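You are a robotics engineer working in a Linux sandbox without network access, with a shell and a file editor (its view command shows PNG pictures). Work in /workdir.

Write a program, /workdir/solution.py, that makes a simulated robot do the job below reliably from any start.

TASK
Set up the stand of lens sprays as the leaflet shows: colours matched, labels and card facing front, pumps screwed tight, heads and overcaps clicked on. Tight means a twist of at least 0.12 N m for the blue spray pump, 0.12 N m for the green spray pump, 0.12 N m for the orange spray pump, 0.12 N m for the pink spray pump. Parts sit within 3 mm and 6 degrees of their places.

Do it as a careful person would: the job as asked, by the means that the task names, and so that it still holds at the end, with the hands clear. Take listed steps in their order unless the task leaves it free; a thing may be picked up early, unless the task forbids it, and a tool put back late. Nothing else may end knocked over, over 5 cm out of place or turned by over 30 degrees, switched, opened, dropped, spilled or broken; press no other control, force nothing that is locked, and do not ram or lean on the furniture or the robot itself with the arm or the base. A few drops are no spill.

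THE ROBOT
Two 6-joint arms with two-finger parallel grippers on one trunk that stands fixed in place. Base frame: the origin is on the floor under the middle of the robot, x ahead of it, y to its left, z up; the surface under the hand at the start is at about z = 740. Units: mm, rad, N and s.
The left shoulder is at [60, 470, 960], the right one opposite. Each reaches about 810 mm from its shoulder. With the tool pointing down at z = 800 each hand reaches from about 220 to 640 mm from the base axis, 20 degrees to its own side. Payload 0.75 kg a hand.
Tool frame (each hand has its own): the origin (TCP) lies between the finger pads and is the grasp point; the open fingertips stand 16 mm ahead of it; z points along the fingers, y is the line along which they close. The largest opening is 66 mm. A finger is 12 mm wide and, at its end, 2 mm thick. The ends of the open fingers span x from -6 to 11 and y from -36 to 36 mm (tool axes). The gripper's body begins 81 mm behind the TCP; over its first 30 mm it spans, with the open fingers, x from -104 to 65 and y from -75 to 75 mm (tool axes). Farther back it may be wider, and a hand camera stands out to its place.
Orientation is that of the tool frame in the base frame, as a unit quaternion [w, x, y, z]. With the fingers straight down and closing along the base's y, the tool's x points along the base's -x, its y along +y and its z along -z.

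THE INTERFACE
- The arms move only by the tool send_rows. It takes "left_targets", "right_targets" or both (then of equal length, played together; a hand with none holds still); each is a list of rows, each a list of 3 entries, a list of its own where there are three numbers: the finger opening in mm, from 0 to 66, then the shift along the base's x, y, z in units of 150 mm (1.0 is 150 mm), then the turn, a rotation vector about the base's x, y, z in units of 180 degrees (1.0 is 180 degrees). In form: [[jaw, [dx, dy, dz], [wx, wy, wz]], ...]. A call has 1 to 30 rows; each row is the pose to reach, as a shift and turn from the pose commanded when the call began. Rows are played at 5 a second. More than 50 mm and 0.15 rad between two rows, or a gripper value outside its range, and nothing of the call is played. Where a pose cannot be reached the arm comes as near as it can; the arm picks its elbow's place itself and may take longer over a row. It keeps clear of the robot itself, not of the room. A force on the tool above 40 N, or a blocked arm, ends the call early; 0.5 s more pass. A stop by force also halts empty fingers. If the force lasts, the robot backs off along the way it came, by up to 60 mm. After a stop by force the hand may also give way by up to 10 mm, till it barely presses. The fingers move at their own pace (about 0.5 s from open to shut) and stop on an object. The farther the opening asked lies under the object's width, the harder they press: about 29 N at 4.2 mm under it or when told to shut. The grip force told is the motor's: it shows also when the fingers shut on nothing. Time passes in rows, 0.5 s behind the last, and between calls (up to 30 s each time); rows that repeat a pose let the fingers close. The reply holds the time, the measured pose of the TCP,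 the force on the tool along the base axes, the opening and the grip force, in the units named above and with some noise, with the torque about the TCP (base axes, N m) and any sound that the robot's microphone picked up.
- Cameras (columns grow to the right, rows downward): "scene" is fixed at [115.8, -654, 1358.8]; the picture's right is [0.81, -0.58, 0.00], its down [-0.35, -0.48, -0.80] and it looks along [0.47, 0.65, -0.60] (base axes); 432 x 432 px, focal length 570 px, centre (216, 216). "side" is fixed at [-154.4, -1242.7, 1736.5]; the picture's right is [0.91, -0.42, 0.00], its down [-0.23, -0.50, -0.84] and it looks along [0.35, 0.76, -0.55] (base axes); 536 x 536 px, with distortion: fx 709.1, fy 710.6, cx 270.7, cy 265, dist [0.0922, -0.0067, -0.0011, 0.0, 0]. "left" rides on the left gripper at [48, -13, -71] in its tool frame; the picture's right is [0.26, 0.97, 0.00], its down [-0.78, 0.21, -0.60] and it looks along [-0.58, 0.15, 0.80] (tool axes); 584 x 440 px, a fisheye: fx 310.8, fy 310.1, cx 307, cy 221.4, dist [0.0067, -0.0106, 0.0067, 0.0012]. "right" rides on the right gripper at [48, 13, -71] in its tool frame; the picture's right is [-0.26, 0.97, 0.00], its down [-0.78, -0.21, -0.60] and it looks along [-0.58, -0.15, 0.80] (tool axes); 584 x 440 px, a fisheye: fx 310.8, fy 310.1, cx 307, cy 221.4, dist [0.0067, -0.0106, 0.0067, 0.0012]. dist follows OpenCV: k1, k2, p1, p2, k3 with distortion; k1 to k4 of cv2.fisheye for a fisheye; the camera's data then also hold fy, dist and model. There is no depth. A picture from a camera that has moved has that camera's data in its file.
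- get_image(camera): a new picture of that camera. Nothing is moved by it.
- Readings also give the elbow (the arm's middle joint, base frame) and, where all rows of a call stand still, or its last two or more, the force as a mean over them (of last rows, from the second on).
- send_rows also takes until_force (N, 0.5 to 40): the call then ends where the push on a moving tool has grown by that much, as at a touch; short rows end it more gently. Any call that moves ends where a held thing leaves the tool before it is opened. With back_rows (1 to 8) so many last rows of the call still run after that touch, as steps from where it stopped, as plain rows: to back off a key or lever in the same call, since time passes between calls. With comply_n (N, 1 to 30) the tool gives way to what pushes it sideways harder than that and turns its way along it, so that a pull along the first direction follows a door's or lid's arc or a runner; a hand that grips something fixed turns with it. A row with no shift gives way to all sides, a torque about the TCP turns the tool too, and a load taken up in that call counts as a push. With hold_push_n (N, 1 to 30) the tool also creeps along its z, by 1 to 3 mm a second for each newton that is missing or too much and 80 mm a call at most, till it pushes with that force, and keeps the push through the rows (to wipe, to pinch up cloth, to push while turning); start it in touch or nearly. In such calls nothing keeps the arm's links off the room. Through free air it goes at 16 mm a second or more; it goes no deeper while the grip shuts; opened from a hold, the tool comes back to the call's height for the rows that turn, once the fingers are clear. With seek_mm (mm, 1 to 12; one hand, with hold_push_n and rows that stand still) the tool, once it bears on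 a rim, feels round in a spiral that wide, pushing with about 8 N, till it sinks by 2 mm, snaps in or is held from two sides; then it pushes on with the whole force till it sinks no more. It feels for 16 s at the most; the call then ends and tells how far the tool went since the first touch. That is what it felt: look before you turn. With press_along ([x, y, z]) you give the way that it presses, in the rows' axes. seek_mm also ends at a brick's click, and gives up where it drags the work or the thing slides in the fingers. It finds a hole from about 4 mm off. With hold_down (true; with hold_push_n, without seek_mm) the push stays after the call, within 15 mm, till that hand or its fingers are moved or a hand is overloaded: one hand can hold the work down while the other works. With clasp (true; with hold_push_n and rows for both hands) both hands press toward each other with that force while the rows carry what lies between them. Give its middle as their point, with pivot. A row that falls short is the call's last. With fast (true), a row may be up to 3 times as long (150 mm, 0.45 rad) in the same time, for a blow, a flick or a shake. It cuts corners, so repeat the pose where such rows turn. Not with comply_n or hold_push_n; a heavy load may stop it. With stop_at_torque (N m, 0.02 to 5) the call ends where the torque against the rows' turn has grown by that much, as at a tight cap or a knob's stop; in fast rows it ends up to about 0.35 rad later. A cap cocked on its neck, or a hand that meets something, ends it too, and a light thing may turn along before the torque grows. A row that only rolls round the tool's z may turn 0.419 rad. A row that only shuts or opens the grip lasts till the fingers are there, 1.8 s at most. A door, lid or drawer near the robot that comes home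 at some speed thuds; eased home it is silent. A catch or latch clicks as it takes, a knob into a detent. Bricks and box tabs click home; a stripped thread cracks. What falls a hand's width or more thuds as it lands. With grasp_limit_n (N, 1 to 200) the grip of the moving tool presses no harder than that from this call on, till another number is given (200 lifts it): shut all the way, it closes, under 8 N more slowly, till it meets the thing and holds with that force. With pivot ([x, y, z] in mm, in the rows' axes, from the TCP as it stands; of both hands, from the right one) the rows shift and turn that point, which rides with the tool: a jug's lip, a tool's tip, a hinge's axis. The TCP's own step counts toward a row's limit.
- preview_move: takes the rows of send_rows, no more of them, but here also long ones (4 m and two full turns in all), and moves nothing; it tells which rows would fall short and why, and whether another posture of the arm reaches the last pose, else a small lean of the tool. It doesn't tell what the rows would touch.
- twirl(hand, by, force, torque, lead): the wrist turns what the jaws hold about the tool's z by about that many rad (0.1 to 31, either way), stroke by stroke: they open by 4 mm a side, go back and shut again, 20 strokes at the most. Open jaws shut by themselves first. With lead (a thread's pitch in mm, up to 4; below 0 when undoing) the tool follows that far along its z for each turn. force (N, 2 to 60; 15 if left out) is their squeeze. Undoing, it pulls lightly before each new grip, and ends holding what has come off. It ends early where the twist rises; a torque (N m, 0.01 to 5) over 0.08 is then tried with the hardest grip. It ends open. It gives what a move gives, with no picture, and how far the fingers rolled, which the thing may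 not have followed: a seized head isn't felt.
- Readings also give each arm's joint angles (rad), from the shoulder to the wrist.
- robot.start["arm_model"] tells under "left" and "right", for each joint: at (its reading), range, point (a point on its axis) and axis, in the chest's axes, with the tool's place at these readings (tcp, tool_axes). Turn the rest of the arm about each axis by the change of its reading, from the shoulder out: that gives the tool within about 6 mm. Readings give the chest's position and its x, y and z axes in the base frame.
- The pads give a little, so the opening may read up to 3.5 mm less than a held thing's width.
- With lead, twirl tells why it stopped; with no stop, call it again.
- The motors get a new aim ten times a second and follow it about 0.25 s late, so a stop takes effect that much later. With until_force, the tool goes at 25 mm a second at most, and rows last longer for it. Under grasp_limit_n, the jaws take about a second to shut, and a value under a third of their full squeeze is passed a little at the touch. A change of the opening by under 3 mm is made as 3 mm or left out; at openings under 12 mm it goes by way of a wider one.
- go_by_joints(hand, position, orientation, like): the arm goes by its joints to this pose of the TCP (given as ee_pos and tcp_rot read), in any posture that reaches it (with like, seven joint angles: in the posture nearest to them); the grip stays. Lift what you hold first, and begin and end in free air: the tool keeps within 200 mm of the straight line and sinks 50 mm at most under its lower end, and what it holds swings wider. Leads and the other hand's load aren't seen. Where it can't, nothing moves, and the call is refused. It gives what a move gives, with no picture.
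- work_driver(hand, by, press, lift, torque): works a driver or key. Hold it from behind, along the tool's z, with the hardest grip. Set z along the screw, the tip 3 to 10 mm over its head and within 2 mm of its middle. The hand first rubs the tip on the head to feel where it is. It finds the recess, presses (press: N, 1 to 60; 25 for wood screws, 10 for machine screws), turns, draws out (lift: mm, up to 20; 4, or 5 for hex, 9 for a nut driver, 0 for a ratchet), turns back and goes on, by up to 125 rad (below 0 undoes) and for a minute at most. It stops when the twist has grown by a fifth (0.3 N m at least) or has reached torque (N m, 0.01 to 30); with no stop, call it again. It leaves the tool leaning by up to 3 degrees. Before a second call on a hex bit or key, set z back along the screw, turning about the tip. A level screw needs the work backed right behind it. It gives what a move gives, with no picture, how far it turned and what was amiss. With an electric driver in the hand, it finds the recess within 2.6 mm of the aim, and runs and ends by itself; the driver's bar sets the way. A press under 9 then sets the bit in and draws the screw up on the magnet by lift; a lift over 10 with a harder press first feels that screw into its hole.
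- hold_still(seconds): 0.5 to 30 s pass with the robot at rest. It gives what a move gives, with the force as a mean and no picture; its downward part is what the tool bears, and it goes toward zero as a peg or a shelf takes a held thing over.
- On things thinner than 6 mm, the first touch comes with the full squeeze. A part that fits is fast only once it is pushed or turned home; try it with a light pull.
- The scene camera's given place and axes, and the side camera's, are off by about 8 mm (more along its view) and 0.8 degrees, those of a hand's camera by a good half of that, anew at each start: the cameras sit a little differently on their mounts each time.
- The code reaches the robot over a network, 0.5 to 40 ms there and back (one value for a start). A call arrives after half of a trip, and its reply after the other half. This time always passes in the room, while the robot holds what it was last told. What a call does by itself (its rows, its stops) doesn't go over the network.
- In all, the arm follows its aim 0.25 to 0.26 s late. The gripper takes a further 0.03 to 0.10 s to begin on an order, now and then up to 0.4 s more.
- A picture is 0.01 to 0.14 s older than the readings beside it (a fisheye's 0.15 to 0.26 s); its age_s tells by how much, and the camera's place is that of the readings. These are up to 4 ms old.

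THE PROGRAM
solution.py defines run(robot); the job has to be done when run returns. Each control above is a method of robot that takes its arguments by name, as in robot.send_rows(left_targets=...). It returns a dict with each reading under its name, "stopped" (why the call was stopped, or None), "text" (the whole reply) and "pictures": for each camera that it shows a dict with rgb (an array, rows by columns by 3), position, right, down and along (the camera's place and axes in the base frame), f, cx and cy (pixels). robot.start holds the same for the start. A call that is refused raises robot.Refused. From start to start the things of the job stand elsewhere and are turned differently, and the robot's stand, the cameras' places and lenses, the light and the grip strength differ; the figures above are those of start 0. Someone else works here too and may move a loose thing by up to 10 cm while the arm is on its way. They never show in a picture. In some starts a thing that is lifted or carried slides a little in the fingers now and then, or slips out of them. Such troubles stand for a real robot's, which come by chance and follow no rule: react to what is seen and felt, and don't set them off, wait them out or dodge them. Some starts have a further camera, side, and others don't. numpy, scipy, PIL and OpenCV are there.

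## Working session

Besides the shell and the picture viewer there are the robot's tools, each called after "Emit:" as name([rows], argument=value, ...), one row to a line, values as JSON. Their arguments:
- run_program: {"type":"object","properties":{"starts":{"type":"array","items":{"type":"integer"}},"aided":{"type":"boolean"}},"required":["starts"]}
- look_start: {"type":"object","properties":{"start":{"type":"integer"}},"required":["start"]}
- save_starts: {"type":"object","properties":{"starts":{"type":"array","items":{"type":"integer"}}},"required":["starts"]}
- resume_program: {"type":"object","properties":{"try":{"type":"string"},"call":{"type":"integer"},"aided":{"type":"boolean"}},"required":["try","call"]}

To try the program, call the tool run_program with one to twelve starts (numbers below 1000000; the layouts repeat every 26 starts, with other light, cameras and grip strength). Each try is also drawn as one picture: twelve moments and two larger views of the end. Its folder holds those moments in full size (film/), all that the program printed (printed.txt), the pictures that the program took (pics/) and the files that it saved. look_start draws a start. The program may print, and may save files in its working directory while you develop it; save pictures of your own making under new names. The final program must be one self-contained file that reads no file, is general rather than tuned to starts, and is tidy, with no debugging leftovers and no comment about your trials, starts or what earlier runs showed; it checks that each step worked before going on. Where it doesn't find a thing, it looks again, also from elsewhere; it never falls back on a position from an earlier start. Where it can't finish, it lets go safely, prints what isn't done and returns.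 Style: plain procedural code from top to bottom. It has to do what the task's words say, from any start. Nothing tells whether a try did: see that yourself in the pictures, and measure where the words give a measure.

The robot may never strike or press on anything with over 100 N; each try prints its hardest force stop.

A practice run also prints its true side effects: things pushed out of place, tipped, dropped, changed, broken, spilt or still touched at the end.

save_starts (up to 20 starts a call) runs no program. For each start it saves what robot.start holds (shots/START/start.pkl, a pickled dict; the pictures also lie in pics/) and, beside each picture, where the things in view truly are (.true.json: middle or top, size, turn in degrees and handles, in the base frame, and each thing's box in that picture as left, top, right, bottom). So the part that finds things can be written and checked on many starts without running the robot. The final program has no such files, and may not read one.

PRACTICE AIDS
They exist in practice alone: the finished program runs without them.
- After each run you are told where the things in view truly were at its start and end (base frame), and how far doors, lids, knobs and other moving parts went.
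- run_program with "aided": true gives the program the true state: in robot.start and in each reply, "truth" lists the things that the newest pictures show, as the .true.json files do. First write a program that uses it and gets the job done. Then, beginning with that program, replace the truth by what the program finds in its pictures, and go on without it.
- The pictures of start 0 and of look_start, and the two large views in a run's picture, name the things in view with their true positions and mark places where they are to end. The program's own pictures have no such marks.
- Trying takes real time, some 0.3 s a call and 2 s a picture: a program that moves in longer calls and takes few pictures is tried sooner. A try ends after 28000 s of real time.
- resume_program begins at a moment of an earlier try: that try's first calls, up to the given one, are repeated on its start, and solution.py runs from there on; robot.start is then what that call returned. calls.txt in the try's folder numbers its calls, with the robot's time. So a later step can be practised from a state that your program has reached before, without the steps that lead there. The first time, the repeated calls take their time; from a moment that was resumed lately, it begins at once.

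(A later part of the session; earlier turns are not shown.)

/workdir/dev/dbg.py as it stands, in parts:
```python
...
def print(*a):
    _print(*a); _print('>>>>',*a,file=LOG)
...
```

```bash
cd /workdir && cat src/i_ops.py
```

```text
# ---------------------------------------------------------------- taking and setting down

GRIP = {"bottle": 20, "pump": 20, "head": 200, "cap": 200, "card": 200}
# narrow places on a thing's way down: its height over the seat there, the height on the thing of the
# part that has to enter, the height to go on to, and how low and how near the middle it is once through
GATES = {"bottle": [(20, 0, -5, 5, 4)], "pump": [(62, -50, 15, 57, 7), (12, 0, -1, 9, 3.5)],
         "head": [(6.9, 0, -2, 5.6, 4)], "cap": [(22.2, 0, -3, 9, 4)]}


def fit_resting(thing, views, wide=4.0, high=1.5):
    """Measures where a thing rests; what it sits on is measured first."""
    if thing.get("base"):
        fit_resting(thing["base"], views, *((1.0, 0.7) if thing["base"].get("base") else (3.0, 2.0)))
    b = thing["pose"]
    lean, yaw = 0.02 * (thing["kind"] == "card"), (0.04 if thing["kind"] in HOLDS else 0.006) * wide * has_heading(thing)
    quality = fit(thing, views, [wide, wide, high, lean, lean, yaw], max(2 * wide, 3))
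    note("rest fit", name_of(thing), quality, thing["pose"][:3, 3] - b[:3, 3], rotvec(thing["pose"][:3, :3] @ b[:3, :3].T)[2] / DEG)
    return quality


def has_slipped_out(thing):
    return opening(thing["hand"]) < thing["width"] - max(1.2, 0.2 * thing["width"])


def fit_held(thing, views):
    """Measures how a thing sits in the fingers, which it may have slid or rolled in."""
    if has_slipped_out(thing):
        raise Failed(f"the {name_of(thing)} has slipped out")
    swivel = 0.07 * (thing["kind"] in ("head", "bottle") and thing["width"] < 20)
    near, far = ([1.5, 0.4, 1.5, 0.02, 0.05, 0.02], 4), ([4, 0.4, 4, 0.02, 0.2, 0.02], 10)
    if thing["kind"] == "card":
        near, far = ([1.5, 1.5, 1.5, 0.012, 0.015, 0.012], 4), ([8, 3, 8, 0.03, 0.08, 0.03], 22)
    begin, trials = thing["pose"], []
    for search, roll in [(near, 0), (far, 0)] + [(near, roll) for roll in (0.25, -0.25, 0.5, -0.5, 0.8, -0.8) if swivel]:
        thing["pose"] = begin @ pose(rot=turn(2, roll))
        trials.append((fit(thing, views, *search, swivel) * (0.82 if trials else 1), thing["pose"]))
        if trials[-1][0] > 0.56:
            break
    quality, thing["pose"] = max(trials, key=lambda trial: trial[0])
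    note("held fit", name_of(thing), np.array([trial[0] for trial in trials]), thing["pose"][:3, 3] - begin[:3, 3], rotvec(thing["pose"][:3, :3] @ begin[:3, :3].T) / DEG)
    return quality


def grip(hand, force):
    play(hand, [], jaw=0, rest=7, grasp_limit_n=force)
    return opening(hand)


def is_free(hand, tool, jaw=None, margin=8.0):
    return joint_room(hand, tool) > 0 and clearance(hand, tool[None], jaw)[0] > margin


def close_in(hand, thing, grasp, jaw):
    """Brings the open fingers round a thing, and measures its place on the way."""
    begin, views, is_card = place_of(thing), [], thing["kind"] == "card"
    tool = begin @ grasp
    if is_card:
        stops = [moved(backed_off(tool, 2), -aside * begin[:3, 0]) for aside in (80, 40)] + [backed_off(tool, 1.2)]
    else:
        stops = [backed_off(tool, 2.5), backed_off(tool, 1.2)]
    for stop in [stop for stop in stops if is_free(hand, stop, jaw, 3)] or [backed_off(tool)]:
        travel(hand, moved(stop, (place_of(thing) - begin)[:3, 3]), jaw=jaw)
        views.append(look(hand))
        if (fit_held if thing.get("hand") else fit_resting)(thing, views if is_card else views[-1:]) < 0.18:
            raise Failed(f"the {name_of(thing)} is not where it was")
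    slide(hand, moved(backed_off(place_of(thing) @ grasp, 0.3), 8 * UP), pace=12, rest=1)
    if not is_card:
        fit_resting(thing, [views[-1], look(hand)], 2)
    slide(hand, moved(place_of(thing) @ grasp, 4 * UP), pace=6)
    descend(hand, place_of(thing) @ grasp, PAD + (0, 0, 10), within=0.8)


def take(thing, plan):
    """Grips a thing as planned; from the other hand, if that one holds it."""
    hand, kind, giver = plan["hand"], thing["kind"], thing.get("hand")
    if not giver:
        park(OTHER[hand])
    close_in(hand, thing, plan["take"], min(plan["width"] + (26 if plan["askew"] or kind == "card" else 12), 66))
    in_hand, home = inverse(tool_pose(hand)) @ place_of(thing), place_of(thing)
    width = grip(hand, GRIP[kind])
    note("width", width, STATE["reading"][hand + "_gripper_force"])
    if not max(plan["width"] - 4, 1) < width < plan["width"] + (5 if plan["askew"] else 2.5):
        raise Failed(f"the fingers did not close on the {name_of(thing)}")
    thing.update(pose=in_hand, hand=hand, base=None, home=home, depth=0.0, ready=False, width=min(width, plan["width"] - 1))
    if giver:
        withdraw(giver, 30)
    else:
        lift(hand, LIFT[kind])
    centre_in_hand(thing, plan)
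    if kind != "card":
        fit_held(thing, [look(hand)])


def centre_in_hand(thing, plan):
    """The closing fingers centre a thing between them and square it to their faces."""
    nominal, now = inverse(plan["grasp"]), thing["pose"]
    contact = apply(plan["grasp"], PAD + (0, 0, 8))
    rot = turn(1, rotvec(now[:3, :3] @ nominal[:3, :3].T)[1]) @ nominal[:3, :3]
    thing["pose"] = pose(apply(now, contact) * (1, 0, 1) + (0, PAD[1], 0) - rot @ contact, rot)


def withdraw(hand, jaw):
    """Opens the fingers and backs off as far as there is room."""
    set_jaw(hand, jaw)
    for tool in [backed_off(tool_pose(hand), share) for share in (1.3, 1, 0.6)] + [moved(tool_pose(hand), 25 * UP)]:
        if joint_room(hand, tool) > -0.05:
            return slide(hand, tool, pace=8, rest=1)


def make_room(hand):
    """Parks the other hand, if it is empty and can get away."""
    try:
        if not load_of(OTHER[hand]):
            park(OTHER[hand])
    except Failed as trouble:
        print(trouble)


def let_go(thing, base=None):
    hand = thing["hand"]
    if base:
        make_room(hand)
    drive(hand, [joints(hand)], pace=4)
    thing.update(pose=place_of(thing), hand=None, base=base)
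    withdraw(hand, thing["width"] + (22 if thing["kind"] == "card" else 12))
    return hand


def tool_for(thing, goal, height=0.0):
    return moved(goal @ inverse(thing["pose"]), height * UP)


def best_goal(thing, goals, height=20.0):
    """Of several goals for a held thing, the one that its hand reaches best."""
    hand, tools = thing["hand"], tool_for(thing, np.reshape(goals, (-1, 4, 4)))
    room = np.minimum(joint_room(hand, tools), joint_room(hand, moved(tools, height * UP)))
    gap = np.full(len(tools), -np.inf)
    if (room > -0.08).any():
        gap[room > -0.08] = clearance(hand, tools[room > -0.08], opening(hand) + 10, loaded=False, alone=True)
    if not (gap > -2).any():
        raise Failed(f"the {name_of(thing)} cannot be brought to its place as it is held")
    reach = solve_joints(hand, tools)[:, 2]
    return goals[np.argmax(np.minimum(gap, 4) + 8 * np.minimum(room, 0.3) + 3 * np.minimum(reach, 1.2))]


def set_down(thing, goal, depth=0.0):
    """Sets a held thing down on the mat, or into a hole of some depth."""
    hand = thing["hand"]
    make_room(hand)
    travel(hand, tool_for(thing, goal, depth + 22))
    fit_held(thing, [look(hand)])
    slide(hand, tool_for(thing, goal, depth + 9), pace=6)
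    descend(hand, tool_for(thing, goal), apply(thing["pose"], -depth * UP), depth or 4, -6, 3, 0.6 if depth else 2)
    let_go(thing)
    thing["pose"] = pose(thing["pose"][:3, 3], goal[:3, :3])
    if fit_resting(thing, [look(hand)], 3, 2) < 0.2:
        thing["sure"] = False


def line_up(thing, base, seat, rot, height):
    """Brings a held thing right over its seat on a base, as the hand's camera sees both."""
    hand = thing["hand"]
    above = tool_for(thing, pose(apply(base["pose"], seat), rot), height + 15)
    back = moved(above, 6 * UP - 28 * unit(above[:3, 2] * (1, 1, 0)))
    travel(hand, back if is_free(hand, back, margin=3) else moved(above, 10 * UP))
    views = [look(hand)]
    fit_held(thing, views)
    fit_resting(base, views, *((1, 1) if base.get("base") else (3, 2)))
    goal = best_goal(thing, [pose(apply(base["pose"], seat), rot)], height)
    slide(hand, tool_for(thing, goal, height + 15), pace=10, rest=1)
    return goal


def stand_by(thing, base, point, sinking):
    """Brings the free hand's camera to the side of a held thing; tells whether it sees a point from there."""
    hand, watcher = thing["hand"], OTHER[thing["hand"]]
    tool = tool_pose(hand)
    across = tool[:3, 1] * np.sign(tool[:3, 1] @ (shoulder(watcher) - point))
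    return not load_of(watcher) and watch(watcher, np.array([point, point + 10 * UP]), [thing, base],
                                          [{"eye": tool @ STATE["lens"][hand]["mount"]}], across + 0.5 * UP, 130, sinking) is not None


def seen_goal(thing, base, seat, rot, tip, watched):
    """A held thing's goal as its hand's camera shows it; a look from the side sets it along that line of sight."""
    view, slack = look(thing["hand"]), (1, 1) if base.get("base") else (2, 2)
    if fit_held(thing, [view]) < 0.12:
        raise Failed(f"the {name_of(thing)} is not seen in the hand")
    if fit_resting(base, [view], *slack) < 0.15 and best_views(base, [view]):
        raise Failed(f"the {name_of(base)} is not where it was")
    goal, point = pose(apply(base["pose"], seat), rot), apply(place_of(thing), tip)
    sight = unit(point - view["eye"][:3, 3])
    if watched:
        side, poses = look(OTHER[thing["hand"]]), [(other, other["pose"]) for other in STATE["things"].values()]
        quality = fit_resting(base, [side], *slack)
        point = point + apply(base["pose"], seat) - goal[:3, 3] + thing["depth"] * sight
        thing["pose"] = moved(thing["pose"], (point - apply(place_of(thing), tip)) @ tool_pose(thing["hand"])[:3, :3])
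        quality = min(quality, fit(thing, [side], [2, 2, 2, 0.015, 0.015, 0.015], 6))
        shift, other_sight = apply(place_of(thing), tip) - point, unit(point - side["eye"][:3, 3])
        for other, frame in poses:
            other["pose"] = frame
        across = sight - (sight @ other_sight) * other_sight
        thing["depth"] += (shift @ across) / (across @ across + 0.05) * (quality > 0.28)
        note("  side", quality, shift, "angle", np.arccos(sight @ other_sight) / DEG, "depth", thing["depth"],
             "rest", shift @ unit(np.cross(sight, other_sight)))
    return moved(goal, -thing["depth"] * sight)


def pass_gate(thing, base, seat, goal, gate, watched, aside):
    """Centres a held thing just over a gate and lowers it; returns its goal and whether it got through."""
    hand, (entry, tip, lowest, passed, near), snaps = thing["hand"], gate, STATE["snaps"]
    for _ in range(5):
        descend(hand, tool_for(thing, moved(goal, aside)), apply(thing["pose"], tip * UP), entry, entry + 3.5)
        goal = seen_goal(thing, base, seat, goal[:3, :3], tip * UP, watched)
        miss = miss_at(hand, tool_for(thing, moved(goal, aside)), apply(thing["pose"], tip * UP), entry)
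        note("  MISS", name_of(thing), miss[:2], (place_of(thing) - goal)[2, 3], miss[3:] / DEG)
        if norm(miss[3:]) > 3.5 * DEG or norm(miss[:2]) > 5:
            lift(hand, 9)
            slide(hand, tool_for(thing, best_goal(thing, [goal], entry), entry + 12), pace=8)
        elif norm(miss[:2]) < 1.5 or (place_of(thing) - goal)[2, 3] < entry - 1:
            break
    for rubbed in (False, True):
        height = descend(hand, tool_for(thing, moved(goal, aside)), apply(thing["pose"], tip * UP), entry, lowest, min(entry / 3, 4))
        if height > lowest + 1 or thing["kind"] == "head":
            goal = seen_goal(thing, base, seat, goal[:3, :3], tip * UP, watched) if STATE["snaps"] == snaps else goal
        miss = (place_of(thing) - goal)[:3, 3]
        note("  DOWN", name_of(thing), miss, STATE["reading"][hand + "_wrist_force"])
        if STATE["snaps"] > snaps or (miss[2] < passed and norm(miss[:2]) < near):
            return goal, True
        if not rubbed and not tip and miss[2] > entry - 3.5:
            rub(hand, tool_for(thing, goal), thing["pose"][:3, 3])
    return goal, False


def insert(thing, base, seat, rot):
    """Lowers a held thing through its gates to a seat on a base; where it bears on a rim, it is lifted and tried anew."""
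    hand, gates = thing["hand"], GATES[thing["kind"]]
    goal = line_up(thing, base, seat, rot, gates[0][0])
    watched = stand_by(thing, base, goal[:3, 3] + gates[-1][0] * UP, gates[0][0] + 15)
    note("WATCHED", watched)
    goal = seen_goal(thing, base, seat, goal[:3, :3], gates[0][1] * UP, watched)
    ahead = unit(tool_pose(hand)[:3, 2] * (1, 1, 0))
    for gate in gates:
        for along, across in ((0, 0), (0, 0), (1, 0), (-1, 0), (0, 1), (0, -1)):
            goal, through = pass_gate(thing, base, seat, goal, gate, watched, along * ahead + across * np.cross(UP, ahead))
            if through:
                break
            lift(hand, max(gate[0] + 8 - (place_of(thing) - goal)[2, 3], 6))
            slide(hand, tool_for(thing, goal, gate[0] + 11), pace=6)
        else:
            raise Failed(f"the {name_of(thing)} does not go into its place")
    return goal, watched


def press(thing, limit, snaps):
    """Leans on a held thing by steps of a few newtons, up to a force or till a new snap is heard."""
    hand, begin = thing["hand"], place_of(thing)[:3, 3]
    for _ in range(10):
        force = norm(np.array(STATE["reading"][hand + "_wrist_force"]) * (0.5, 0.5, 1))
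        if STATE["snaps"] > snaps or force > limit - 1 or norm(place_of(thing)[:3, 3] - begin) > 9:
            break
        push = jacobian(hand, joints(hand), begin)[:3].T @ (-(3.5 if force < 27 else 1.8) * UP) / STIFFNESS
        play(hand, [STATE["aim"][hand] + push], pace=3, rest=2)
        note("   press", place_of(thing)[:3, 3] - begin, STATE["reading"][hand + "_mean force"])


def pick_up(thing, goals):
    """Takes a thing in a grasp that suits one of its goals; where none does, it is set down on the way."""
    for _ in range(6):
        if thing.get("hand") and thing["ready"]:
            return
        if not thing["sure"]:
            inspect(thing)
        stations = way_stations(thing)
        if thing["sure"]:
            plan = plan_move(thing, goals, stations)
        else:
            plan = plan_move(thing, [frame for frame in stations if norm(rotvec(frame[:3, :3] @ thing["pose"][:3, :3].T)) > 1])
        if plan is None:
            raise Failed(f"no way is found to move the {name_of(thing)}")
        note("PLAN", name_of(thing), STATE["dbg"])
        take(thing, plan)
        thing["ready"] = plan["last"] and thing["sure"]
        if not thing["ready"]:
            set_down(thing, plan["goal"])
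    raise Failed(f"the {name_of(thing)} could not be taken the right way round")


# ---------------------------------------------------------------- mishaps

def draw_out(load):
    """Lifts a held thing till it is clear of whatever it is in."""
    points = apply(place_of(load), outer_points(load))
    height = next((up for up in range(0, 100, 8) if gaps(points + up * UP, 0, (load,)).min() > 5), 0)
    if height:
        lift(load["hand"], height + 6)


def put_aside(load):
    """Sets a held thing down where it can be taken anew: a pump in its rack, anything else on the mat."""
    if load["kind"] == "pump" and load["home"][2, 2] > 0.9:
        return set_down(load, best_goal(load, turned(load["home"], 15), LIFT["pump"]), 50)
    rot = place_of(load)[:3, :3]
    try:
        goal = best_goal(load, way_stations(load))
    except Failed:
        goal = best_goal(load, [resting(load["kind"], spot, turn(2, yaw * DEG) @ rot)
                                for spot in free_spots(load) for yaw in range(0, 360, 30)])
    set_down(load, goal)


def recover(keep):
    """Frees the hands after a mishap; the card stays held, and if asked, so does a part that is held right."""
    for hand in sorted(HANDS, key=lambda hand: load_of(hand) is None):
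        load = load_of(hand)
        if load and has_slipped_out(load):
            load.update(pose=place_of(load), hand=None, sure=False)
            if load["kind"] != "card":
                load["pose"] = moved(load["pose"], (MAT_TOP + 15 - middle_of(load)[2]) * UP)
                STATE["things"].pop((load["kind"], load["colour"]))
        elif load:
            draw_out(load)
        if not load_of(hand) and clearance(hand, tool_pose(hand)[None], alone=True)[0] < 10:
            withdraw(hand, max(opening(hand) + 12, STATE["jaw"][hand]))
    for load in filter(None, map(load_of, HANDS)):
        if load["kind"] != "card" and not (keep and load["ready"]):
            put_aside(load)
    check_stand()


def attempt(step, thing, tries=4):
    """Does a step on a thing, if need be several times; tells whether it worked."""
    for left in range(tries)[::-1]:
        try:
            step(thing)
            return True
        except Failed as trouble:
            print(f"{name_of(thing)}: {trouble}")
            note("TROUBLE", step.__name__, BASE[0] + len(TEXTS))
        for _ in range(3):
            try:
                recover(left % 2 == 1)
                break
            except Failed as trouble:
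                print(f"while freeing the hands: {trouble}")
        thing["sure"] = bool(thing.get("hand"))
    return False
```

```bash
cd /workdir && cat src/j_job.py src/k_run.py; cat mk.sh dev/stop.py dev/j.py dev/dbg.py dev/common.py
```

```text
# ---------------------------------------------------------------- the steps of the leaflet

TWIST, THREAD_LENGTH, THREAD_PITCH = 0.12, 6.0, 2.0
SEATS = {"pump": 62 * UP, "head": 23 * UP, "cap": 14.9 * UP}


def part(kind, colour=None):
    return STATE["things"][kind, colour]


def seated(base, seat):
    """The pose at a seat on a base, facing the way that the stand faces."""
    return pose(apply(base["pose"], seat), part("stand")["pose"][:3, :3])


def misplacement(thing, seat, hand):
    """Looks how far a thing that was let go lies off its seat: the shift, and the turn about the upright."""
    views, back = [look(hand)], backed_off(tool_pose(hand), 1.2)
    if is_free(hand, back):
        slide(hand, back, rest=1)
        views.append(look(hand))
    put(thing, pose(thing["pose"][:3, 3], part("stand")["pose"][:3, :3]))
    if fit_resting(thing, views, 2, 3) < 0.15:
        raise Failed(f"the {name_of(thing)} is not seen in its place")
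    miss = inverse(seated(thing["base"], seat)) @ thing["pose"]
    note("RESULT", name_of(thing), miss[:3, 3], rotvec(miss[:3, :3])[2] / DEG)
    return miss[:3, 3], rotvec(miss[:3, :3])[2]


def stand_bottle(bottle):
    stand, seat = part("stand"), POCKETS[bottle["colour"]]
    pick_up(bottle, [seated(stand, seat)])
    insert(bottle, stand, seat, stand["pose"][:3, :3])
    shift, yaw = misplacement(bottle, seat, let_go(bottle, stand))
    if norm(shift) > 4.5 or abs(yaw) > 6 * DEG:
        raise Failed("it does not sit in its pocket")
    put(bottle, pose(apply(stand["pose"], seat + shift * (0.3, 0.3, 0)), bottle["pose"][:3, :3]))


def drop_in(pump, bottle):
    """Sets a pump loosely on a bottle's neck."""
    goals, loose = turned(seated(bottle, SEATS["pump"]), 15), SEATS["pump"] + THREAD_LENGTH * UP
    pick_up(pump, goals)
    insert(pump, bottle, SEATS["pump"], best_goal(pump, goals, 80)[:3, :3])
    pump["turns"] = 0.0
    if norm(misplacement(pump, loose, let_go(pump, bottle))[0]) > 5:
        raise Failed("it does not sit on the neck")


def screwing_arc(pump):
    """The hand, and its grasps along the best stroke round a pump's collar."""
    best = (-np.inf, None, None)
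    for hand in HANDS:
        for pitch in (35, 45, 55, 65):
            rots = aimed(np.arange(165, -166, -15) * DEG, pitch * DEG)
            grasps = pose(10.5 * UP - rots @ (PAD + (0, 0, 10)), rots)
            tools = moved(grasps, pump["pose"][:3, 3])
            cost = posture_cost(hand, tools, "head")
            cost[clearance(hand, moved(tools, -6 * UP), 36, (pump,), alone=True) < 0] = np.inf
            for count in (9, 7, 5, 4):
                merits = 0.75 * count - np.lib.stride_tricks.sliding_window_view(cost, count).max(1)
                if merits.max() > best[0]:
                    best = (merits.max(), hand, grasps[merits.argmax():][:count])
    if best[1] is None:
        raise Failed("neither hand can turn it")
    return best[1:]


def stroke(hand, pump, grasps, force, free=None, limit=np.inf):
    """Turns the fingers round a pump, open or shut with a force, and goes back.

    Given the twists of a free stroke, it goes piece by piece, returns the twists read beyond
    those, and ends where three in a row pass a limit.
    """
    middle, twists = pump["pose"][:3, 3], []
    path = solve_joints(hand, moved(grasps[1:], middle))
    if force:
        grip(hand, force)
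    for piece in [path] if free is None else path[:, None]:
        drive(hand, piece, force=-2 * UP * bool(force), point=middle, pace=12, rest=1)
        twists += [0.0] * len(piece) if free is None else [STATE["reading"][hand + "_ft_torque"][2] - free[len(twists)]]
        if len(twists) > 2 and np.mean(twists[-3:]) > limit:
            break
    drive(hand, [joints(hand)])
    set_jaw(hand, 36)
    drive(hand, solve_joints(hand, moved(grasps[len(twists)::-1], middle + 2 * UP)), pace=25)
    learn_bias(hand)
    return twists


def screw_tight(pump, bottle):
    """Turns a pump down its thread stroke by stroke, till a firm grip meets well over the twist asked for."""
    hand, grasps = screwing_arc(pump)
    note("ARC", hand, len(grasps), np.arctan2(grasps[0, 1, 2], grasps[0, 0, 2]) / DEG, np.arcsin(-grasps[0, 2, 2]) / DEG)
    park(OTHER[hand])
    follow_thread(pump, bottle)
    close_in(hand, pump, grasps[0], 36)
    free, force, tight, most = stroke(hand, pump, grasps, 0, np.zeros(len(grasps))), 14, False, pump["turns"] + 6
    while pump["turns"] < most and not tight:
        follow_thread(pump, bottle)
        if fit_resting(bottle, [look(hand)], 1.0, 0.4) < 0.12:
            raise Failed("it is not seen between the fingers")
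        descend(hand, moved(grasps[0], pump["pose"][:3, 3]), PAD + (0, 0, 10), within=0.8)
        limit, near = TWIST if force == 14 else 1.5 * TWIST, (pump["turns"] + 0.6) * THREAD_PITCH > THREAD_LENGTH
        twists = stroke(hand, pump, grasps, force, free if near else None, limit)
        pump["turns"] += len(twists) / 24
        note("STROKE", pump["turns"], force, np.array(twists))
        tight = force > 14 and np.mean(twists[-3:]) > limit
        if np.mean(twists[-3:]) > TWIST or (pump["turns"] - 1) * THREAD_PITCH > THREAD_LENGTH:
            force = min(force + 6, 38)
    withdraw(hand, 36)
    if not tight:
        raise Failed("it does not get tight")
    misplacement(pump, SEATS["pump"], hand)
    put(pump, seated(bottle, SEATS["pump"]))


def follow_thread(pump, bottle):
    put(pump, pose(apply(bottle["pose"], SEATS["pump"] + max(THREAD_LENGTH - pump["turns"] * THREAD_PITCH, 0) * UP)))


def fit_pump(pump):
    bottle = part("bottle", pump["colour"])
    if pump.get("base") and not pump["sure"]:
        inspect(pump)
    if not pump.get("base"):
        drop_in(pump, bottle)
    mark("screw_" + pump["colour"])
    screw_tight(pump, bottle)


def press_home(thing, pump, goal, watched, snaps):
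    """Presses a head or an overcap ever harder while it stays centred; tells whether it has gone home."""
    for limit in (14, 22, 35):
        press(thing, limit, snaps)
        if STATE["snaps"] > snaps:
            return True
        miss = (place_of(thing) - seen_goal(thing, pump, SEATS[thing["kind"]], goal[:3, :3], 0 * UP, watched))[:3, 3]
        note("PRESSED", name_of(thing), miss)
        if norm(miss[:2]) > 4:
            break
    return False


def click_on(thing):
    """Sets a head or an overcap on its pump and presses it till it snaps home."""
    pump, seat = part("pump", thing["colour"]), SEATS[thing["kind"]]
    goals = turned(seated(pump, seat), 15 if thing["kind"] == "cap" else 360)
    pick_up(thing, goals)
    mark("held_" + name_of(thing).replace(" ", "_"))
    hand, snaps = thing["hand"], STATE["snaps"]
    goal, watched = insert(thing, pump, seat, best_goal(thing, goals, 45)[:3, :3])
    for _ in range(3):
        if press_home(thing, pump, goal, watched, snaps):
            break
        drive(hand, [joints(hand)], pace=4)
        slide(hand, tool_for(thing, goal, (place_of(thing) - goal)[2, 3] + 5), pace=4)
        goal = pass_gate(thing, pump, seat, goal, GATES[thing["kind"]][0], watched, 0 * UP)[0]
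    note("SNAPPED", STATE["snaps"] - snaps, STATE["reading"][hand + "_wrist_force"])
    height = misplacement(thing, seat, let_go(thing, pump))[0][2]
    if STATE["snaps"] == snaps and height > 1.5:
        raise Failed("it does not click on")
    put(thing, seated(pump, seat))


def hold_card(card, goal, hands):
    """Has one of some hands hold the card so that it reaches a goal; if need be, they pass it on."""
    between = pose((420, 0, MAT_TOP + 145), part("stand")["pose"][:3, :3])
    goal = between if goal is None else goal
    for _ in range(4):
        hand = card.get("hand")
        if hand in hands and joint_room(hand, np.array([tool_for(card, goal, up) for up in (0, 40)])).min() > -0.06:
            return
        if hand:
            park(OTHER[hand])
            travel(hand, tool_for(card, between))
        elif not card["sure"]:
            inspect(card)
        plan = plan_move(card, [goal], hands=hands) or plan_move(card, [between])
        if plan is None:
            break
        note("PLAN card", STATE["dbg"])
        take(card, plan)
        mark("card_" + card["hand"])
    raise Failed("no way is found to move it")


def corner_miss(card, goal, corner):
    """How far a corner of the held card is from its goal, in a new picture by the other hand."""
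    if fit_held(card, [look(OTHER[card["hand"]])]) < 0.2:
        raise Failed("it is not seen in the hand")
    miss = (apply(place_of(card), corner) - apply(goal, corner)) @ part("stand")["pose"][:3, :3]
    note("  corner", miss, rotvec(place_of(card)[:3, :3] @ goal[:3, :3].T) / DEG)
    return miss


def steer_corner(card, goal, corner, drop, gain):
    spot = apply(card["pose"], corner)
    steer(card["hand"], spot, gain * miss_at(card["hand"], tool_for(card, goal), spot), drop, drop)


def find_groove(card, tilted, corner, depth):
    """Sweeps the card's sinking corner across a groove till it drops in; returns how far aside that is."""
    hand, across = card["hand"], tilted[:3, 0]
    for sweep in (0.6, -0.7, 1.0, -1.2, 0.7, -0.6):
        trial = moved(tilted, -1.5 * sweep * across)
        drive(hand, solve_joints(hand, np.array([tool_for(card, trial, depth + up) for up in (17, 12, 8)])), pace=4)
        learn_bias(hand)
        miss = corner_miss(card, tilted, corner)
        for _ in range(8):
            if miss[2] < depth + 1 or (miss[2] < depth + 3 and abs(miss[0] + 1.5 * sweep) < 0.7 and abs(miss[1]) < 1.2):
                break
            steer_corner(card, trial, corner, np.clip(miss[2] - depth - 2, 0, 3), 0.7)
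            miss = corner_miss(card, tilted, corner)
        for step in (-1.5, -1, 0, 1, 2, 3):
            steer_corner(card, moved(tilted, step * sweep * across), corner, 1.5, 0.7)
            miss = corner_miss(card, tilted, corner)
            if miss[2] < depth - 2.5:
                return miss[0]
    raise Failed("its corner does not find the groove")


def sink_card(card, goal, tilted, corner, depth):
    """With one corner in a groove: slides the card to that end, levels it, and lets it down."""
    hand, along, ends = card["hand"], goal[:3, :3] @ unit(corner), np.array([corner, -corner])
    for _ in range(4):
        if corner_miss(card, tilted, corner)[2] < depth - 4:
            break
        steer_corner(card, tilted, corner, 2.5, 0.4)
    for push in (4, 7, 10):
        for frame, height in ((tilted, depth - 7), (goal, depth - 12)):
            drive(hand, line_to(hand, tool_for(card, moved(frame, push * along), height), 2), pace=2)
        corner_miss(card, goal, corner)
        if apply(inverse(goal) @ place_of(card), ends)[:, 2].max() < depth - 3:
            break
    else:
        raise Failed("its other corner does not find the groove")
    for height in (-1, -4):
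        aside = (place_of(card) - goal)[:3, 3] * (1, 1, 0)
        drive(hand, line_to(hand, tool_for(card, moved(goal, aside), height), 2), pace=2)
        corner_miss(card, goal, corner)
        if apply(inverse(goal) @ place_of(card), ends)[:, 2].max() < 4:
            break


def slot_card(card, base, place, depth, hands):
    """Puts the card into a groove with its far corner first, watched by the other hand's camera."""
    hold_card(card, base["pose"] @ place, hands)
    hand, far = card["hand"], SIDE[card["hand"]]
    corner, views = np.array([0, 110 * far, 0]), []
    slanted = place @ pose(corner - (0, far, 0), turn(0, -3.5 * DEG * far)) @ pose(-corner)
    park(OTHER[hand])
    travel(hand, tool_for(card, base["pose"] @ slanted, depth + 22))
    seen = apply(base["pose"] @ place, [corner + depth * UP, corner * 0.8 + (depth + 45) * UP])
    for toward in ((-1, 0.3 * far, 0.8), (-0.4, far, 0.8)):
        view = watch(OTHER[hand], seen, [card, base], views, toward, 200)
        views += [view] if view else []
    if min(fit_resting(base, views, 3, 2.5), fit_held(card, views)) < 0.2:
        raise Failed("it is not seen over the groove")
    mark("card_over")
    goal, tilted = base["pose"] @ place, base["pose"] @ slanted
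    aside = find_groove(card, tilted, corner, depth) * goal[:3, 0]
    sink_card(card, moved(goal, aside), moved(tilted, aside), corner, depth)
    let_go(card)
    quality = fit_resting(card, [look(OTHER[hand])], 2, 3)
    note("MISS card", quality, apply(inverse(goal) @ card["pose"], [corner, -corner])[:, 2], rotvec(card["pose"][:3, :3]) / DEG)
    if quality < 0.15 or apply(inverse(goal) @ card["pose"], [corner, -corner])[:, 2].max() > 4:
        raise Failed("it does not sit down in the groove")


def card_to_slot(card):
    slot_card(card, part("stand"), pose(SLOT), 20, HANDS)


def card_to_holder(card):
    """The holder's groove is no longer than the card, so the card's left end is left resting on its rim."""
    slot_card(card, part("holder"), pose(GROOVE + (0, -102, 0), turn(0, 4.9 * DEG)) @ pose((0, 110, 0)), 18, ["left"])


def is_behind_card(thing):
    x, y, _ = apply(inverse(part("holder")["pose"]), middle_of(thing)) - GROOVE
    return x > 0 and abs(y) < 170


def bring_forward(bottle):
    """The right hand holds the card out of the way while the left one sets a bottle down in the open."""
    hold_card(part("card"), None, ["right"])
    park("left")
    park("right")
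    inspect(bottle)
    plan = plan_move(bottle, way_stations(bottle))
    if plan is None:
        raise Failed("no way is found to take it from behind the card")
    note("PLAN", name_of(bottle), STATE["dbg"])
    take(bottle, plan)
    set_down(bottle, plan["goal"])


# ---------------------------------------------------------------- the job

STEPS = (("bottle", stand_bottle), ("pump", fit_pump), ("head", click_on), ("cap", click_on))


def set_up(parts, done):
    card, colours = part("card"), ONLY(parts)
    for kind, step in STEPS:
        for _ in range(2):
            for thing in sorted((parts[kind, colour] for colour in colours), key=is_behind_card):
                if name_of(thing) in done:
                    continue
                mark(kind + "_" + thing["colour"])
                if kind == "bottle" and is_behind_card(thing):
                    attempt(bring_forward, thing, 3)
                    mark("brought")
                    if card.get("hand") and not attempt(card_to_holder, card, 3):
                        attempt(card_to_slot, card, 3)
                    mark("returned")
                if attempt(step, thing):
                    done.append(name_of(thing))
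        colours = [colour for colour in colours if f"{colour} {kind}" in done]
        if STOP == kind:
            return
    mark("card")
    if attempt(card_to_slot, card, 4):
        done.append("card")


def job(robot, parts=None, done=None):
    done = done or []
    try:
        if parts is None:
            take_over(robot)
            parts = find_all(survey())
        STATE["parts"], STATE["done"] = parts, done
        set_up(parts, done)
    except Failed as trouble:
        print(trouble)
    for hand in HANDS:
        try:
            park(hand)
        except Failed as trouble:
            print(trouble)
    left = [name for name in [f"{colour} {kind}" for kind, _ in STEPS for colour in COLOURS] + ["card"] if name not in done]
    print("Not done: " + ", ".join(left) if left else "The stand is set up.")
#!/bin/bash
cd /workdir; cat src/[a-y]_*.py dev/dbg.py dev/common.py "$@" > solution.py; python3 -m py_compile solution.py
STOP=None; MOST=14
def ONLY(parts): return COLOURS

def run(robot):
  try:
    if 'SAVED' in globals():
        restore(robot); job(robot,STATE['parts'],STATE['done'])
    else: job(robot)
  except Enough: print("enough")
  finally: dump()
import pickle, time, copy, base64, zlib
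np.set_printoptions(precision=2, suppress=True, linewidth=170)
STEERS=[]; VIEWS=[]; TEXTS=[]; MARKS={}; BASE=[0]; TRUTH=[None]
_look=look
def look(hand):
    v=_look(hand); v['things']=copy.deepcopy(STATE['things']); v['truth']=TRUTH[0]; VIEWS.append(dict(v,rgb=None,call=BASE[0]+len(TEXTS),jpg=cv2.imencode('.jpg',v['rgb'],[cv2.IMWRITE_JPEG_QUALITY,93,cv2.IMWRITE_JPEG_SAMPLING_FACTOR,cv2.IMWRITE_JPEG_SAMPLING_FACTOR_444])[1])); v.pop('things'); v.pop('truth'); return v
def snapshot():
    s={k:v for k,v in STATE.items() if k not in('robot','dbg','views')}; s['lens']={h:dict(v,rgb=np.zeros((440,584,0))) for h,v in s.get('lens',{}).items()}; s['reading']={k:v for k,v in s['reading'].items() if k!='pictures'}
    return copy.deepcopy(s)
def mark(name):
    MARKS[name]=(BASE[0]+len(TEXTS),snapshot()); note('MARK',name,MARKS[name][0])
def dump():
    LOG.flush()
    for i in range(0,len(VIEWS),200): pickle.dump(VIEWS[i:i+200],open('v%04d.pkl'%i,'wb'))
    pickle.dump((None,snapshot(),STATE['robot'].start.get('truth')),open('views.pkl','wb')); pickle.dump(STEERS,open('steers.pkl','wb'))
    pickle.dump(TEXTS,open('texts.pkl','wb')); mark('end'); pickle.dump(MARKS,open('marks.pkl','wb'))
_print=print; LOG=open('log.txt','w'); TROUBLES=[0]
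class Enough(Exception): pass
def print(*a):
    _print(*a); _print('>>>>',*a,file=LOG)
def note(*a):
    _print('%4d'%len(VIEWS),*[str(x).replace('np.float64','').replace('np.int64','') if not isinstance(x,float) else round(x,2) for x in a],file=LOG); LOG.flush()
    if a[0]=='TROUBLE':
        TROUBLES[0]+=1
        if TROUBLES[0]>=MOST: raise Enough()
_call=call
def call(name,**k):
    r=_call(name,**k); TEXTS.append((name,r['text'])); TRUTH[0]=r.get('truth')
    extra=[l for l in r['text'].split('\n') if not l.startswith(('stops so far','clock','left_','right_','chest','left joints','right joints'))]
    if extra and name!='get_image' and name!='go_by_joints': note('  SAID',' | '.join(extra)[:200])
    return r
def restore(robot):
    n,s=pickle.loads(zlib.decompress(base64.b64decode(SAVED))); STATE['snaps']=0; STATE.update(s); STATE['robot']=robot; BASE[0]=n
    if not STATE.get('lens'): STATE['lens']={h:look(h) for h in HANDS}
    return STATE['things']
KIND={'bottle':'bottle','pump':'pump','head':'head','overcap':'cap','card':'card'}
def from_truth(truth):
    th={}
    for t in truth:
        w=t['name'].split()
        if w[-1] not in KIND: continue
        kind=KIND[w[-1]]; col=w[0] if kind!='card' else None
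        R=turn(2,(t['yaw']+90)*DEG)
        if t['tilt']>45: R=turn(2,t['yaw']*DEG)@turn(1,90*DEG)
        cz={'bottle':37,'pump':-10,'head':7,'cap':13.5,'card':85}[kind]
        th[kind,col]=dict(kind=kind,colour=col,pose=pose(np.array(t['centre'])-R@[0,0,cz],R))
    C=th['card',None]['pose'][:3,3]
    for k in FIXED: th[k,None]=dict(kind=k,colour=None,pose=pose(C+(-117,-160,-1)))
    return th
def aided_world(robot):
    take_over(robot)
    views=survey()
    tr={}
    for r in [robot.start]+[call('get_image',camera='scene')]:
        for t in r['truth']: tr[t['name']]=t
    th=STATE['things']=from_truth(tr.values())
    for k,t in th.items():
        if k[0] in('fixtures','mat'): continue
        fit(t,views,[4,4,3,0,0.03*(k[0]=='card'),0.2*has_heading(t)])
    for k in('fixtures','mat'): th[k,None]['pose']=th['stand',None]['pose']
    return th
def truth(*names):
    r=call('get_image',camera='scene')
    for t in r['truth']:
        if any(n in t['name'] for n in names): note('TRUE',t['name'],t['centre'],t['yaw'],t['tilt'],t['foot_top_z'])
def seat(col): return STATE['things']['stand',None]['pose']@pose((-14,90-60*COLOURS.index(col),10))
```

```bash
cd /workdir && cat dev/lib.py dev/findtest.py dev/lg.sh dev/sub.py; ls dev runs | head -150; ls shots | head -40
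```

```text
import pickle,time,sys,glob
exec(''.join(open(f).read() for f in sorted(glob.glob('/workdir/src/[a-y]_*.py'))))
np.set_printoptions(precision=2,suppress=True,linewidth=170)
def grid(ims,cols,out='/tmp/m.png'):
    h=max(i.shape[0] for i in ims);w=max(i.shape[1] for i in ims)
    W=np.zeros((h*((len(ims)+cols-1)//cols),w*cols,3),np.uint8)
    for k,i in enumerate(ims): W[h*(k//cols):h*(k//cols)+i.shape[0],w*(k%cols):w*(k%cols)+i.shape[1]]=i
    cv2.imwrite(out,W[...,::-1])
def crop(v,centre,half,size=300,pts=(),gamma=1.0,text=None):
    s=size/(2*half); c=np.asarray(centre,float)
    M=np.array([[-s,0,size/2+s*c[0]],[0,-s,size/2+s*c[1]]])
    im=cv2.warpAffine(v['rgb'],M,(size,size),flags=cv2.INTER_CUBIC)
    if gamma!=1: im=((im/255.)**gamma*255).astype(np.uint8)
    for P,col in pts:
        for p in np.reshape(P,(-1,2)): cv2.circle(im,tuple(np.round((M@[*p,1])*8).astype(int)),8,col,-1,shift=3)
    if text: cv2.putText(im,str(text),(2,12),0,0.45,(255,255,0))
    return im
class Lazy(dict):
    def __missing__(s,k):
        if k!='rgb': raise KeyError(k)
        s[k]=cv2.imdecode(s['jpg'],1); return s[k]
def load(run):
    V,S,truth=pickle.load(open(f'/workdir/runs/{run}/views.pkl','rb'))
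    STATE.update(S); STATE['things']={}
    if V is None:
        V=sum([pickle.load(open(f,'rb')) for f in sorted(glob.glob(f'/workdir/runs/{run}/v0*.pkl'))],[])
        V=[Lazy(v) for v in V]
        for v in V: v.pop('rgb')
    for v in V:
        if 'hands' not in v: v['hands']={v['hand']:(v['tool'],v['jaw'])}
    if run[:3]>='023':
        for v in V[:22]: place_view(v,STATE['offset'][v['hand']],STATE['mount'][v['hand']])
    return V,truth
exec(open('/workdir/dev/common.py').read())
def show(v,thing,half=None,size=300,gamma=1.0,text=None,edges=True):
    fr=place_of(thing,v); pts=[]; parts=SHAPES[thing['kind']]
    for p in parts:
        P,px,n=outline(v,thing,p,fr)
        if len(P): pts.append((px,(255,255,255)))
    allp=project(v,apply(fr,np.vstack([p['corners'] for p in parts if p['paint']])))
    c=(allp.min(0)+allp.max(0))/2
    return crop(v,c,half or np.ptp(allp,axis=0).max()*.7+4,size,pts if edges else (),gamma,text)
def plane_view(v,origin,ex,ey,half,res,step,gamma=.8):
    hx,hy=half
    U,W=np.meshgrid(np.arange(-hx,hx,res),np.arange(-hy,hy,res))
    P=origin+U[...,None]*np.asarray(ex,float)-W[...,None]*np.asarray(ey,float)
    im=cv2.remap(v['rgb'],project(v,P).astype(np.float32),None,cv2.INTER_CUBIC); im=((im/255.)**gamma*255).astype(np.uint8); o=im.copy()
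    for g in np.arange(-(hx//step)*step,hx,step): x=int(round((g+hx)/res)); cv2.line(o,(x,0),(x,9999),(255,255,255) if g else (255,0,0),1)
    for g in np.arange(-(hy//step)*step,hy,step): x=int(round((g+hy)/res)); cv2.line(o,(0,x),(9999,x),(255,255,255) if g else (255,0,0),1)
    return cv2.addWeighted(im,.65,o,.35,0)
def side_view(v,origin,half,res,step,gamma=.8):
    d=unit((origin-v['eye'][:3,3])*(1,1,0)); return plane_view(v,origin,np.cross(d,UP),UP,half,res,step,gamma)
def overlay(v,keys,scale=1.0,gamma=.8):
    STATE['things']=v['things']; im=cv2.resize(v['rgb'],None,fx=scale,fy=scale,interpolation=cv2.INTER_CUBIC if scale>1 else cv2.INTER_AREA); im=((im/255.)**gamma*255).astype(np.uint8)
    for k,t in v['things'].items():
        if k in keys or k[0] in keys:
            for p in SHAPES[t['kind']]:
                for px in outline(v,t,p,place_of(t,v))[1]: cv2.circle(im,tuple(np.round((px+.5)*scale*8-4).astype(int)),6,(255,0,0),-1,shift=3)
    return np.ascontiguousarray(im[::-1,::-1])
def at_mark(run,name):
    n,s=pickle.load(open(f'/workdir/runs/{run}/marks.pkl','rb'))[name]; STATE.update(s); return STATE['things']
def note(*a): print(*a)
def mark(*a): pass
def at_call(run,n,things):
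    import ast
    T=pickle.load(open(f'/workdir/runs/{run}/texts.pkl','rb')); r={}
    for name,t in T[:n]:
        for l in t.split('\n'):
            k,_,v=l.partition(': ')
            if k.startswith(('left_','right_')):
                try: r[k]=ast.literal_eval(v)
                except Exception: pass
    STATE['reading']=r; STATE['things']=things
exec(open('/workdir/dev/lib.py').read())
for run in sys.argv[1:]:
    V,tr=load(run); V=V[:22]; T=from_truth(tr); t0=time.time()
    find_kit(V); th=STATE['things']
    print('==',run) or (np.array(STATE['dbg']),th['stand',None]['pose'][:3,3]-T['stand',None]['pose'][:3,3],rotvec(th['stand',None]['pose'][:3,:3])[2]/DEG,th['card',None]['pose'][:3,3]-T['card',None]['pose'][:3,3],rotvec(th['card',None]['pose'][:3,:3])/DEG,round(time.time()-t0))
    info={}
    for kind in ('pump','bottle','cap','head'):
        for c in COLOURS:
            find(dict(kind=kind,colour=c),V); info[kind,c]=STATE['dbg']
    for k,d in info.items():
        t=th.get(k)
        if not t: print('  MISSING',k,d,k in T and middle_of(T[k]).round()); continue
        STATE['dbg']=(9,0); doubt=orient(t,V); od=STATE['dbg']
        fit(t,best_views(t,V),[2,2,1.5,0,0,0.1*has_heading(t)],4)
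        e=middle_of(t)-middle_of(T[k]) if k in T else np.zeros(3)
        ax=2 if k[0] in('cap','pump') or not is_upright(t) else 0
        a=np.arccos(np.clip(t['pose'][:3,ax]@T[k]['pose'][:3,ax],-1,1))/DEG if k in T else 0
        if norm(e)>13 or (a>6 and doubt is None) or d[0][1]<.28 or d[0][2]<.66: print('  ',*k,e,round(a),'DOUBT' if doubt is not None else '',np.array(od),d[0])
    
#!/bin/bash
# lg.sh RUN fromview toview [grep -v pattern]
awk -v a=$2 -v b=$3 '{ if ($1+0>0) n=$1+0; if (n>=a && n<=b) print }' /workdir/runs/$1/log.txt | grep -v "${4:-rest fit stand\|  lift }" | cut -c1-${W:-190}
def sub(f,*pairs):
    s=open(f).read()
    for a,b in zip(pairs[::2],pairs[1::2]):
        assert s.count(a)==1,(f,a,s.count(a)); s=s.replace(a,b)
    open(f,'w').write(s)
def cut(f,a,b,new=''):
    s=open(f).read(); i=s.index(a); j=s.index(b,i) if b else len(s); open(f,'w').write(s[:i]+new+s[j:])
dev:
common.py
dbg.py
dims.py
e1.py
e10.py
e11.py
e12.py
e2.py
e3.py
e4.py
e5.py
e6.py
e7.py
e8.py
e9.py
fake.py
findtest.py
fitf.py
fitk.py
fitk2.py
gates.py
j.py
k.py
lg.sh
lib.py
names.py
ov.py
pics.py
plantest.py
prof.py
save.py
saved.py
sfm.py
stop.py
sub.py
trace.py

runs:
003_start0
004_start0
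004_start14
004_start2
004_start24
005_start2
006_start2
007_start2
007_start24
008_start2
009_start2
010_start2
011_start2
012_start2
013_start2
014_start2
015_start2
016_start2
017_start0
017_start1
017_start11
017_start13
017_start15
017_start18
017_start20
017_start25
017_start4
017_start6
017_start7
017_start9
018_start1
018_start15
018_start22
019_start1
019_start15
019_start20
020_start0
020_start1
020_start2
020_start4
020_start5
020_start6
021_start2
022_start1
022_start11
022_start14
022_start2
022_start20
022_start3
022_start4
022_start5
022_start6
022_start7
022_start8
022_start9
023_start0
023_start1
023_start11
023_start14
023_start2
023_start20
023_start3
023_start4
023_start5
023_start6
023_start7
023_start8
0
1
10
11
12
13
14
15
16
17
18
19
2
20
21
22
23
24
25
3
4
5
6
7
8
9
```

View /workdir/start0/pics/000_scene.png

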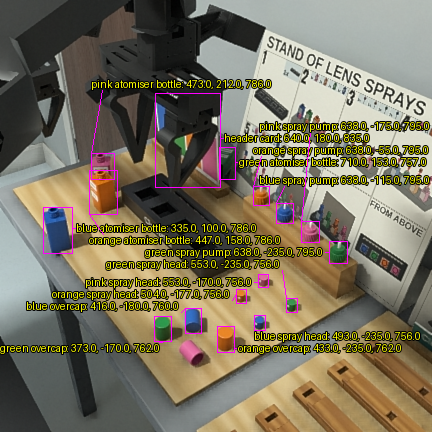

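```bash
cd /workdir && python3 - <<'E'
s=open('dev/findtest.py').read().split('\n')
s[4]="    print('==',run,th['stand',None]['pose'][:3,3]-T['stand',None]['pose'][:3,3],flush=True)"
open('dev/findtest.py','w').write('\n'.join(s))
E
(python3 dev/findtest.py 023_start7 023_start3 023_start6 023_start0 023_start1 023_start2 > /tmp/f1.txt 2>&1 &  python3 dev/findtest.py 023_start4 023_start5 023_start8 023_start11 023_start14 023_start20 > /tmp/f2.txt 2>&1; wait); cat /tmp/f1.txt /tmp/f2.txt
```

```text
== 023_start7 [2.87 1.31 3.17]
  MISSING ('pump', 'orange') [array([0.71, 0.14, 0.83, 0.43, 0.81]), array([0.56, 0.1 , 0.71, 0.42, 0.62])] [638. -55. 812.]
   bottle green [  4.09  -3.54 -10.08] 90 DOUBT [0. 0.] [0.7  0.26 0.69 0.42 0.3 ]
== 023_start3 [0.33 2.87 2.7 ]
  MISSING ('pump', 'orange') [array([0.75, 0.13, 0.83, 0.35, 0.78]), array([0.54, 0.06, 0.97, 0.81, 0.67])] [ 588. -105.  812.]
  MISSING ('bottle', 'pink') [array([0.5 , 0.13, 0.57, 0.34, 0.27]), array([0.48, 0.16, 0.52, 0.32, 0.32])] [641. 158. 771.]
== 023_start6 [ 4.14 -6.84  7.48]
  MISSING ('pump', 'orange') [array([0.78, 0.15, 0.88, 0.4 , 0.75]), array([0.6 , 0.08, 0.94, 0.71, 0.68])] [ 688. -105.  812.]
  MISSING ('pump', 'pink') [array([0.77, 0.13, 0.9 , 0.43, 0.8 ]), array([0.54, 0.09, 0.92, 0.79, 0.85])] [ 688. -225.  812.]
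== 023_start0 [-3.92 -1.68  3.07]
  MISSING ('bottle', 'green') [array([0.52, 0.29, 0.46, 0.38, 0.23]), array([0.45, 0.29, 0.39, 0.39, 0.21])] [707. 158. 757.]
== 023_start1 [ 3.13 -7.7   2.3 ]
  MISSING ('pump', 'green') [array([0.84, 0.15, 0.93, 0.4 , 0.69]), array([0.58, 0.09, 0.97, 0.79, 0.76])] [ 588. -285.  812.]
  MISSING ('bottle', 'pink') [array([0.46, 0.18, 0.43, 0.24, 0.39]), array([0.44, 0.12, 0.51, 0.33, 0.33])] [642. 106. 771.]
== 023_start2 [0.86 2.67 1.95]
  MISSING ('pump', 'pink') [array([0.74, 0.14, 0.82, 0.38, 0.76]), array([0.49, 0.07, 0.86, 0.73, 0.67])] [ 588. -175.  812.]
== 023_start4 [-7.87 -2.57  0.67]
== 023_start5 [ 9.73 -3.48  5.89]
  MISSING ('pump', 'blue') [array([0.52, 0.09, 0.82, 0.64, 0.76]), array([0.51, 0.1 , 0.81, 0.67, 0.79])] [ 588. -165.  812.]
   bottle orange [11.24 -2.48  3.6 ] 1  [5.76 0.35] [0.72 0.33 0.63 0.41 0.37]
== 023_start8 [1.71 6.07 2.97]
== 023_start11 [4.52 6.34 0.19]
  MISSING ('pump', 'pink') [array([0.8 , 0.16, 0.95, 0.53, 0.85]), array([0.64, 0.27, 0.51, 0.24, 0.78])] [ 588. -125.  812.]
  MISSING ('bottle', 'pink') [array([0.16, 0.16, 0.  , 0.  , 0.39]), array([0.09, 0.09, 0.  , 0.  , 0.37])] [683. 174. 771.]
== 023_start14 [8.57 1.96 2.74]
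  MISSING ('pump', 'green') [array([0.61, 0.09, 0.89, 0.63, 0.85]), array([0.51, 0.07, 0.87, 0.71, 0.88])] [ 688. -285.  812.]
== 023_start20 [6.92 0.56 3.3 ]
  MISSING ('bottle', 'green') [array([0.54, 0.22, 0.61, 0.46, 0.34]), array([0.48, 0.21, 0.55, 0.46, 0.34])] [727. 229. 771.]
```

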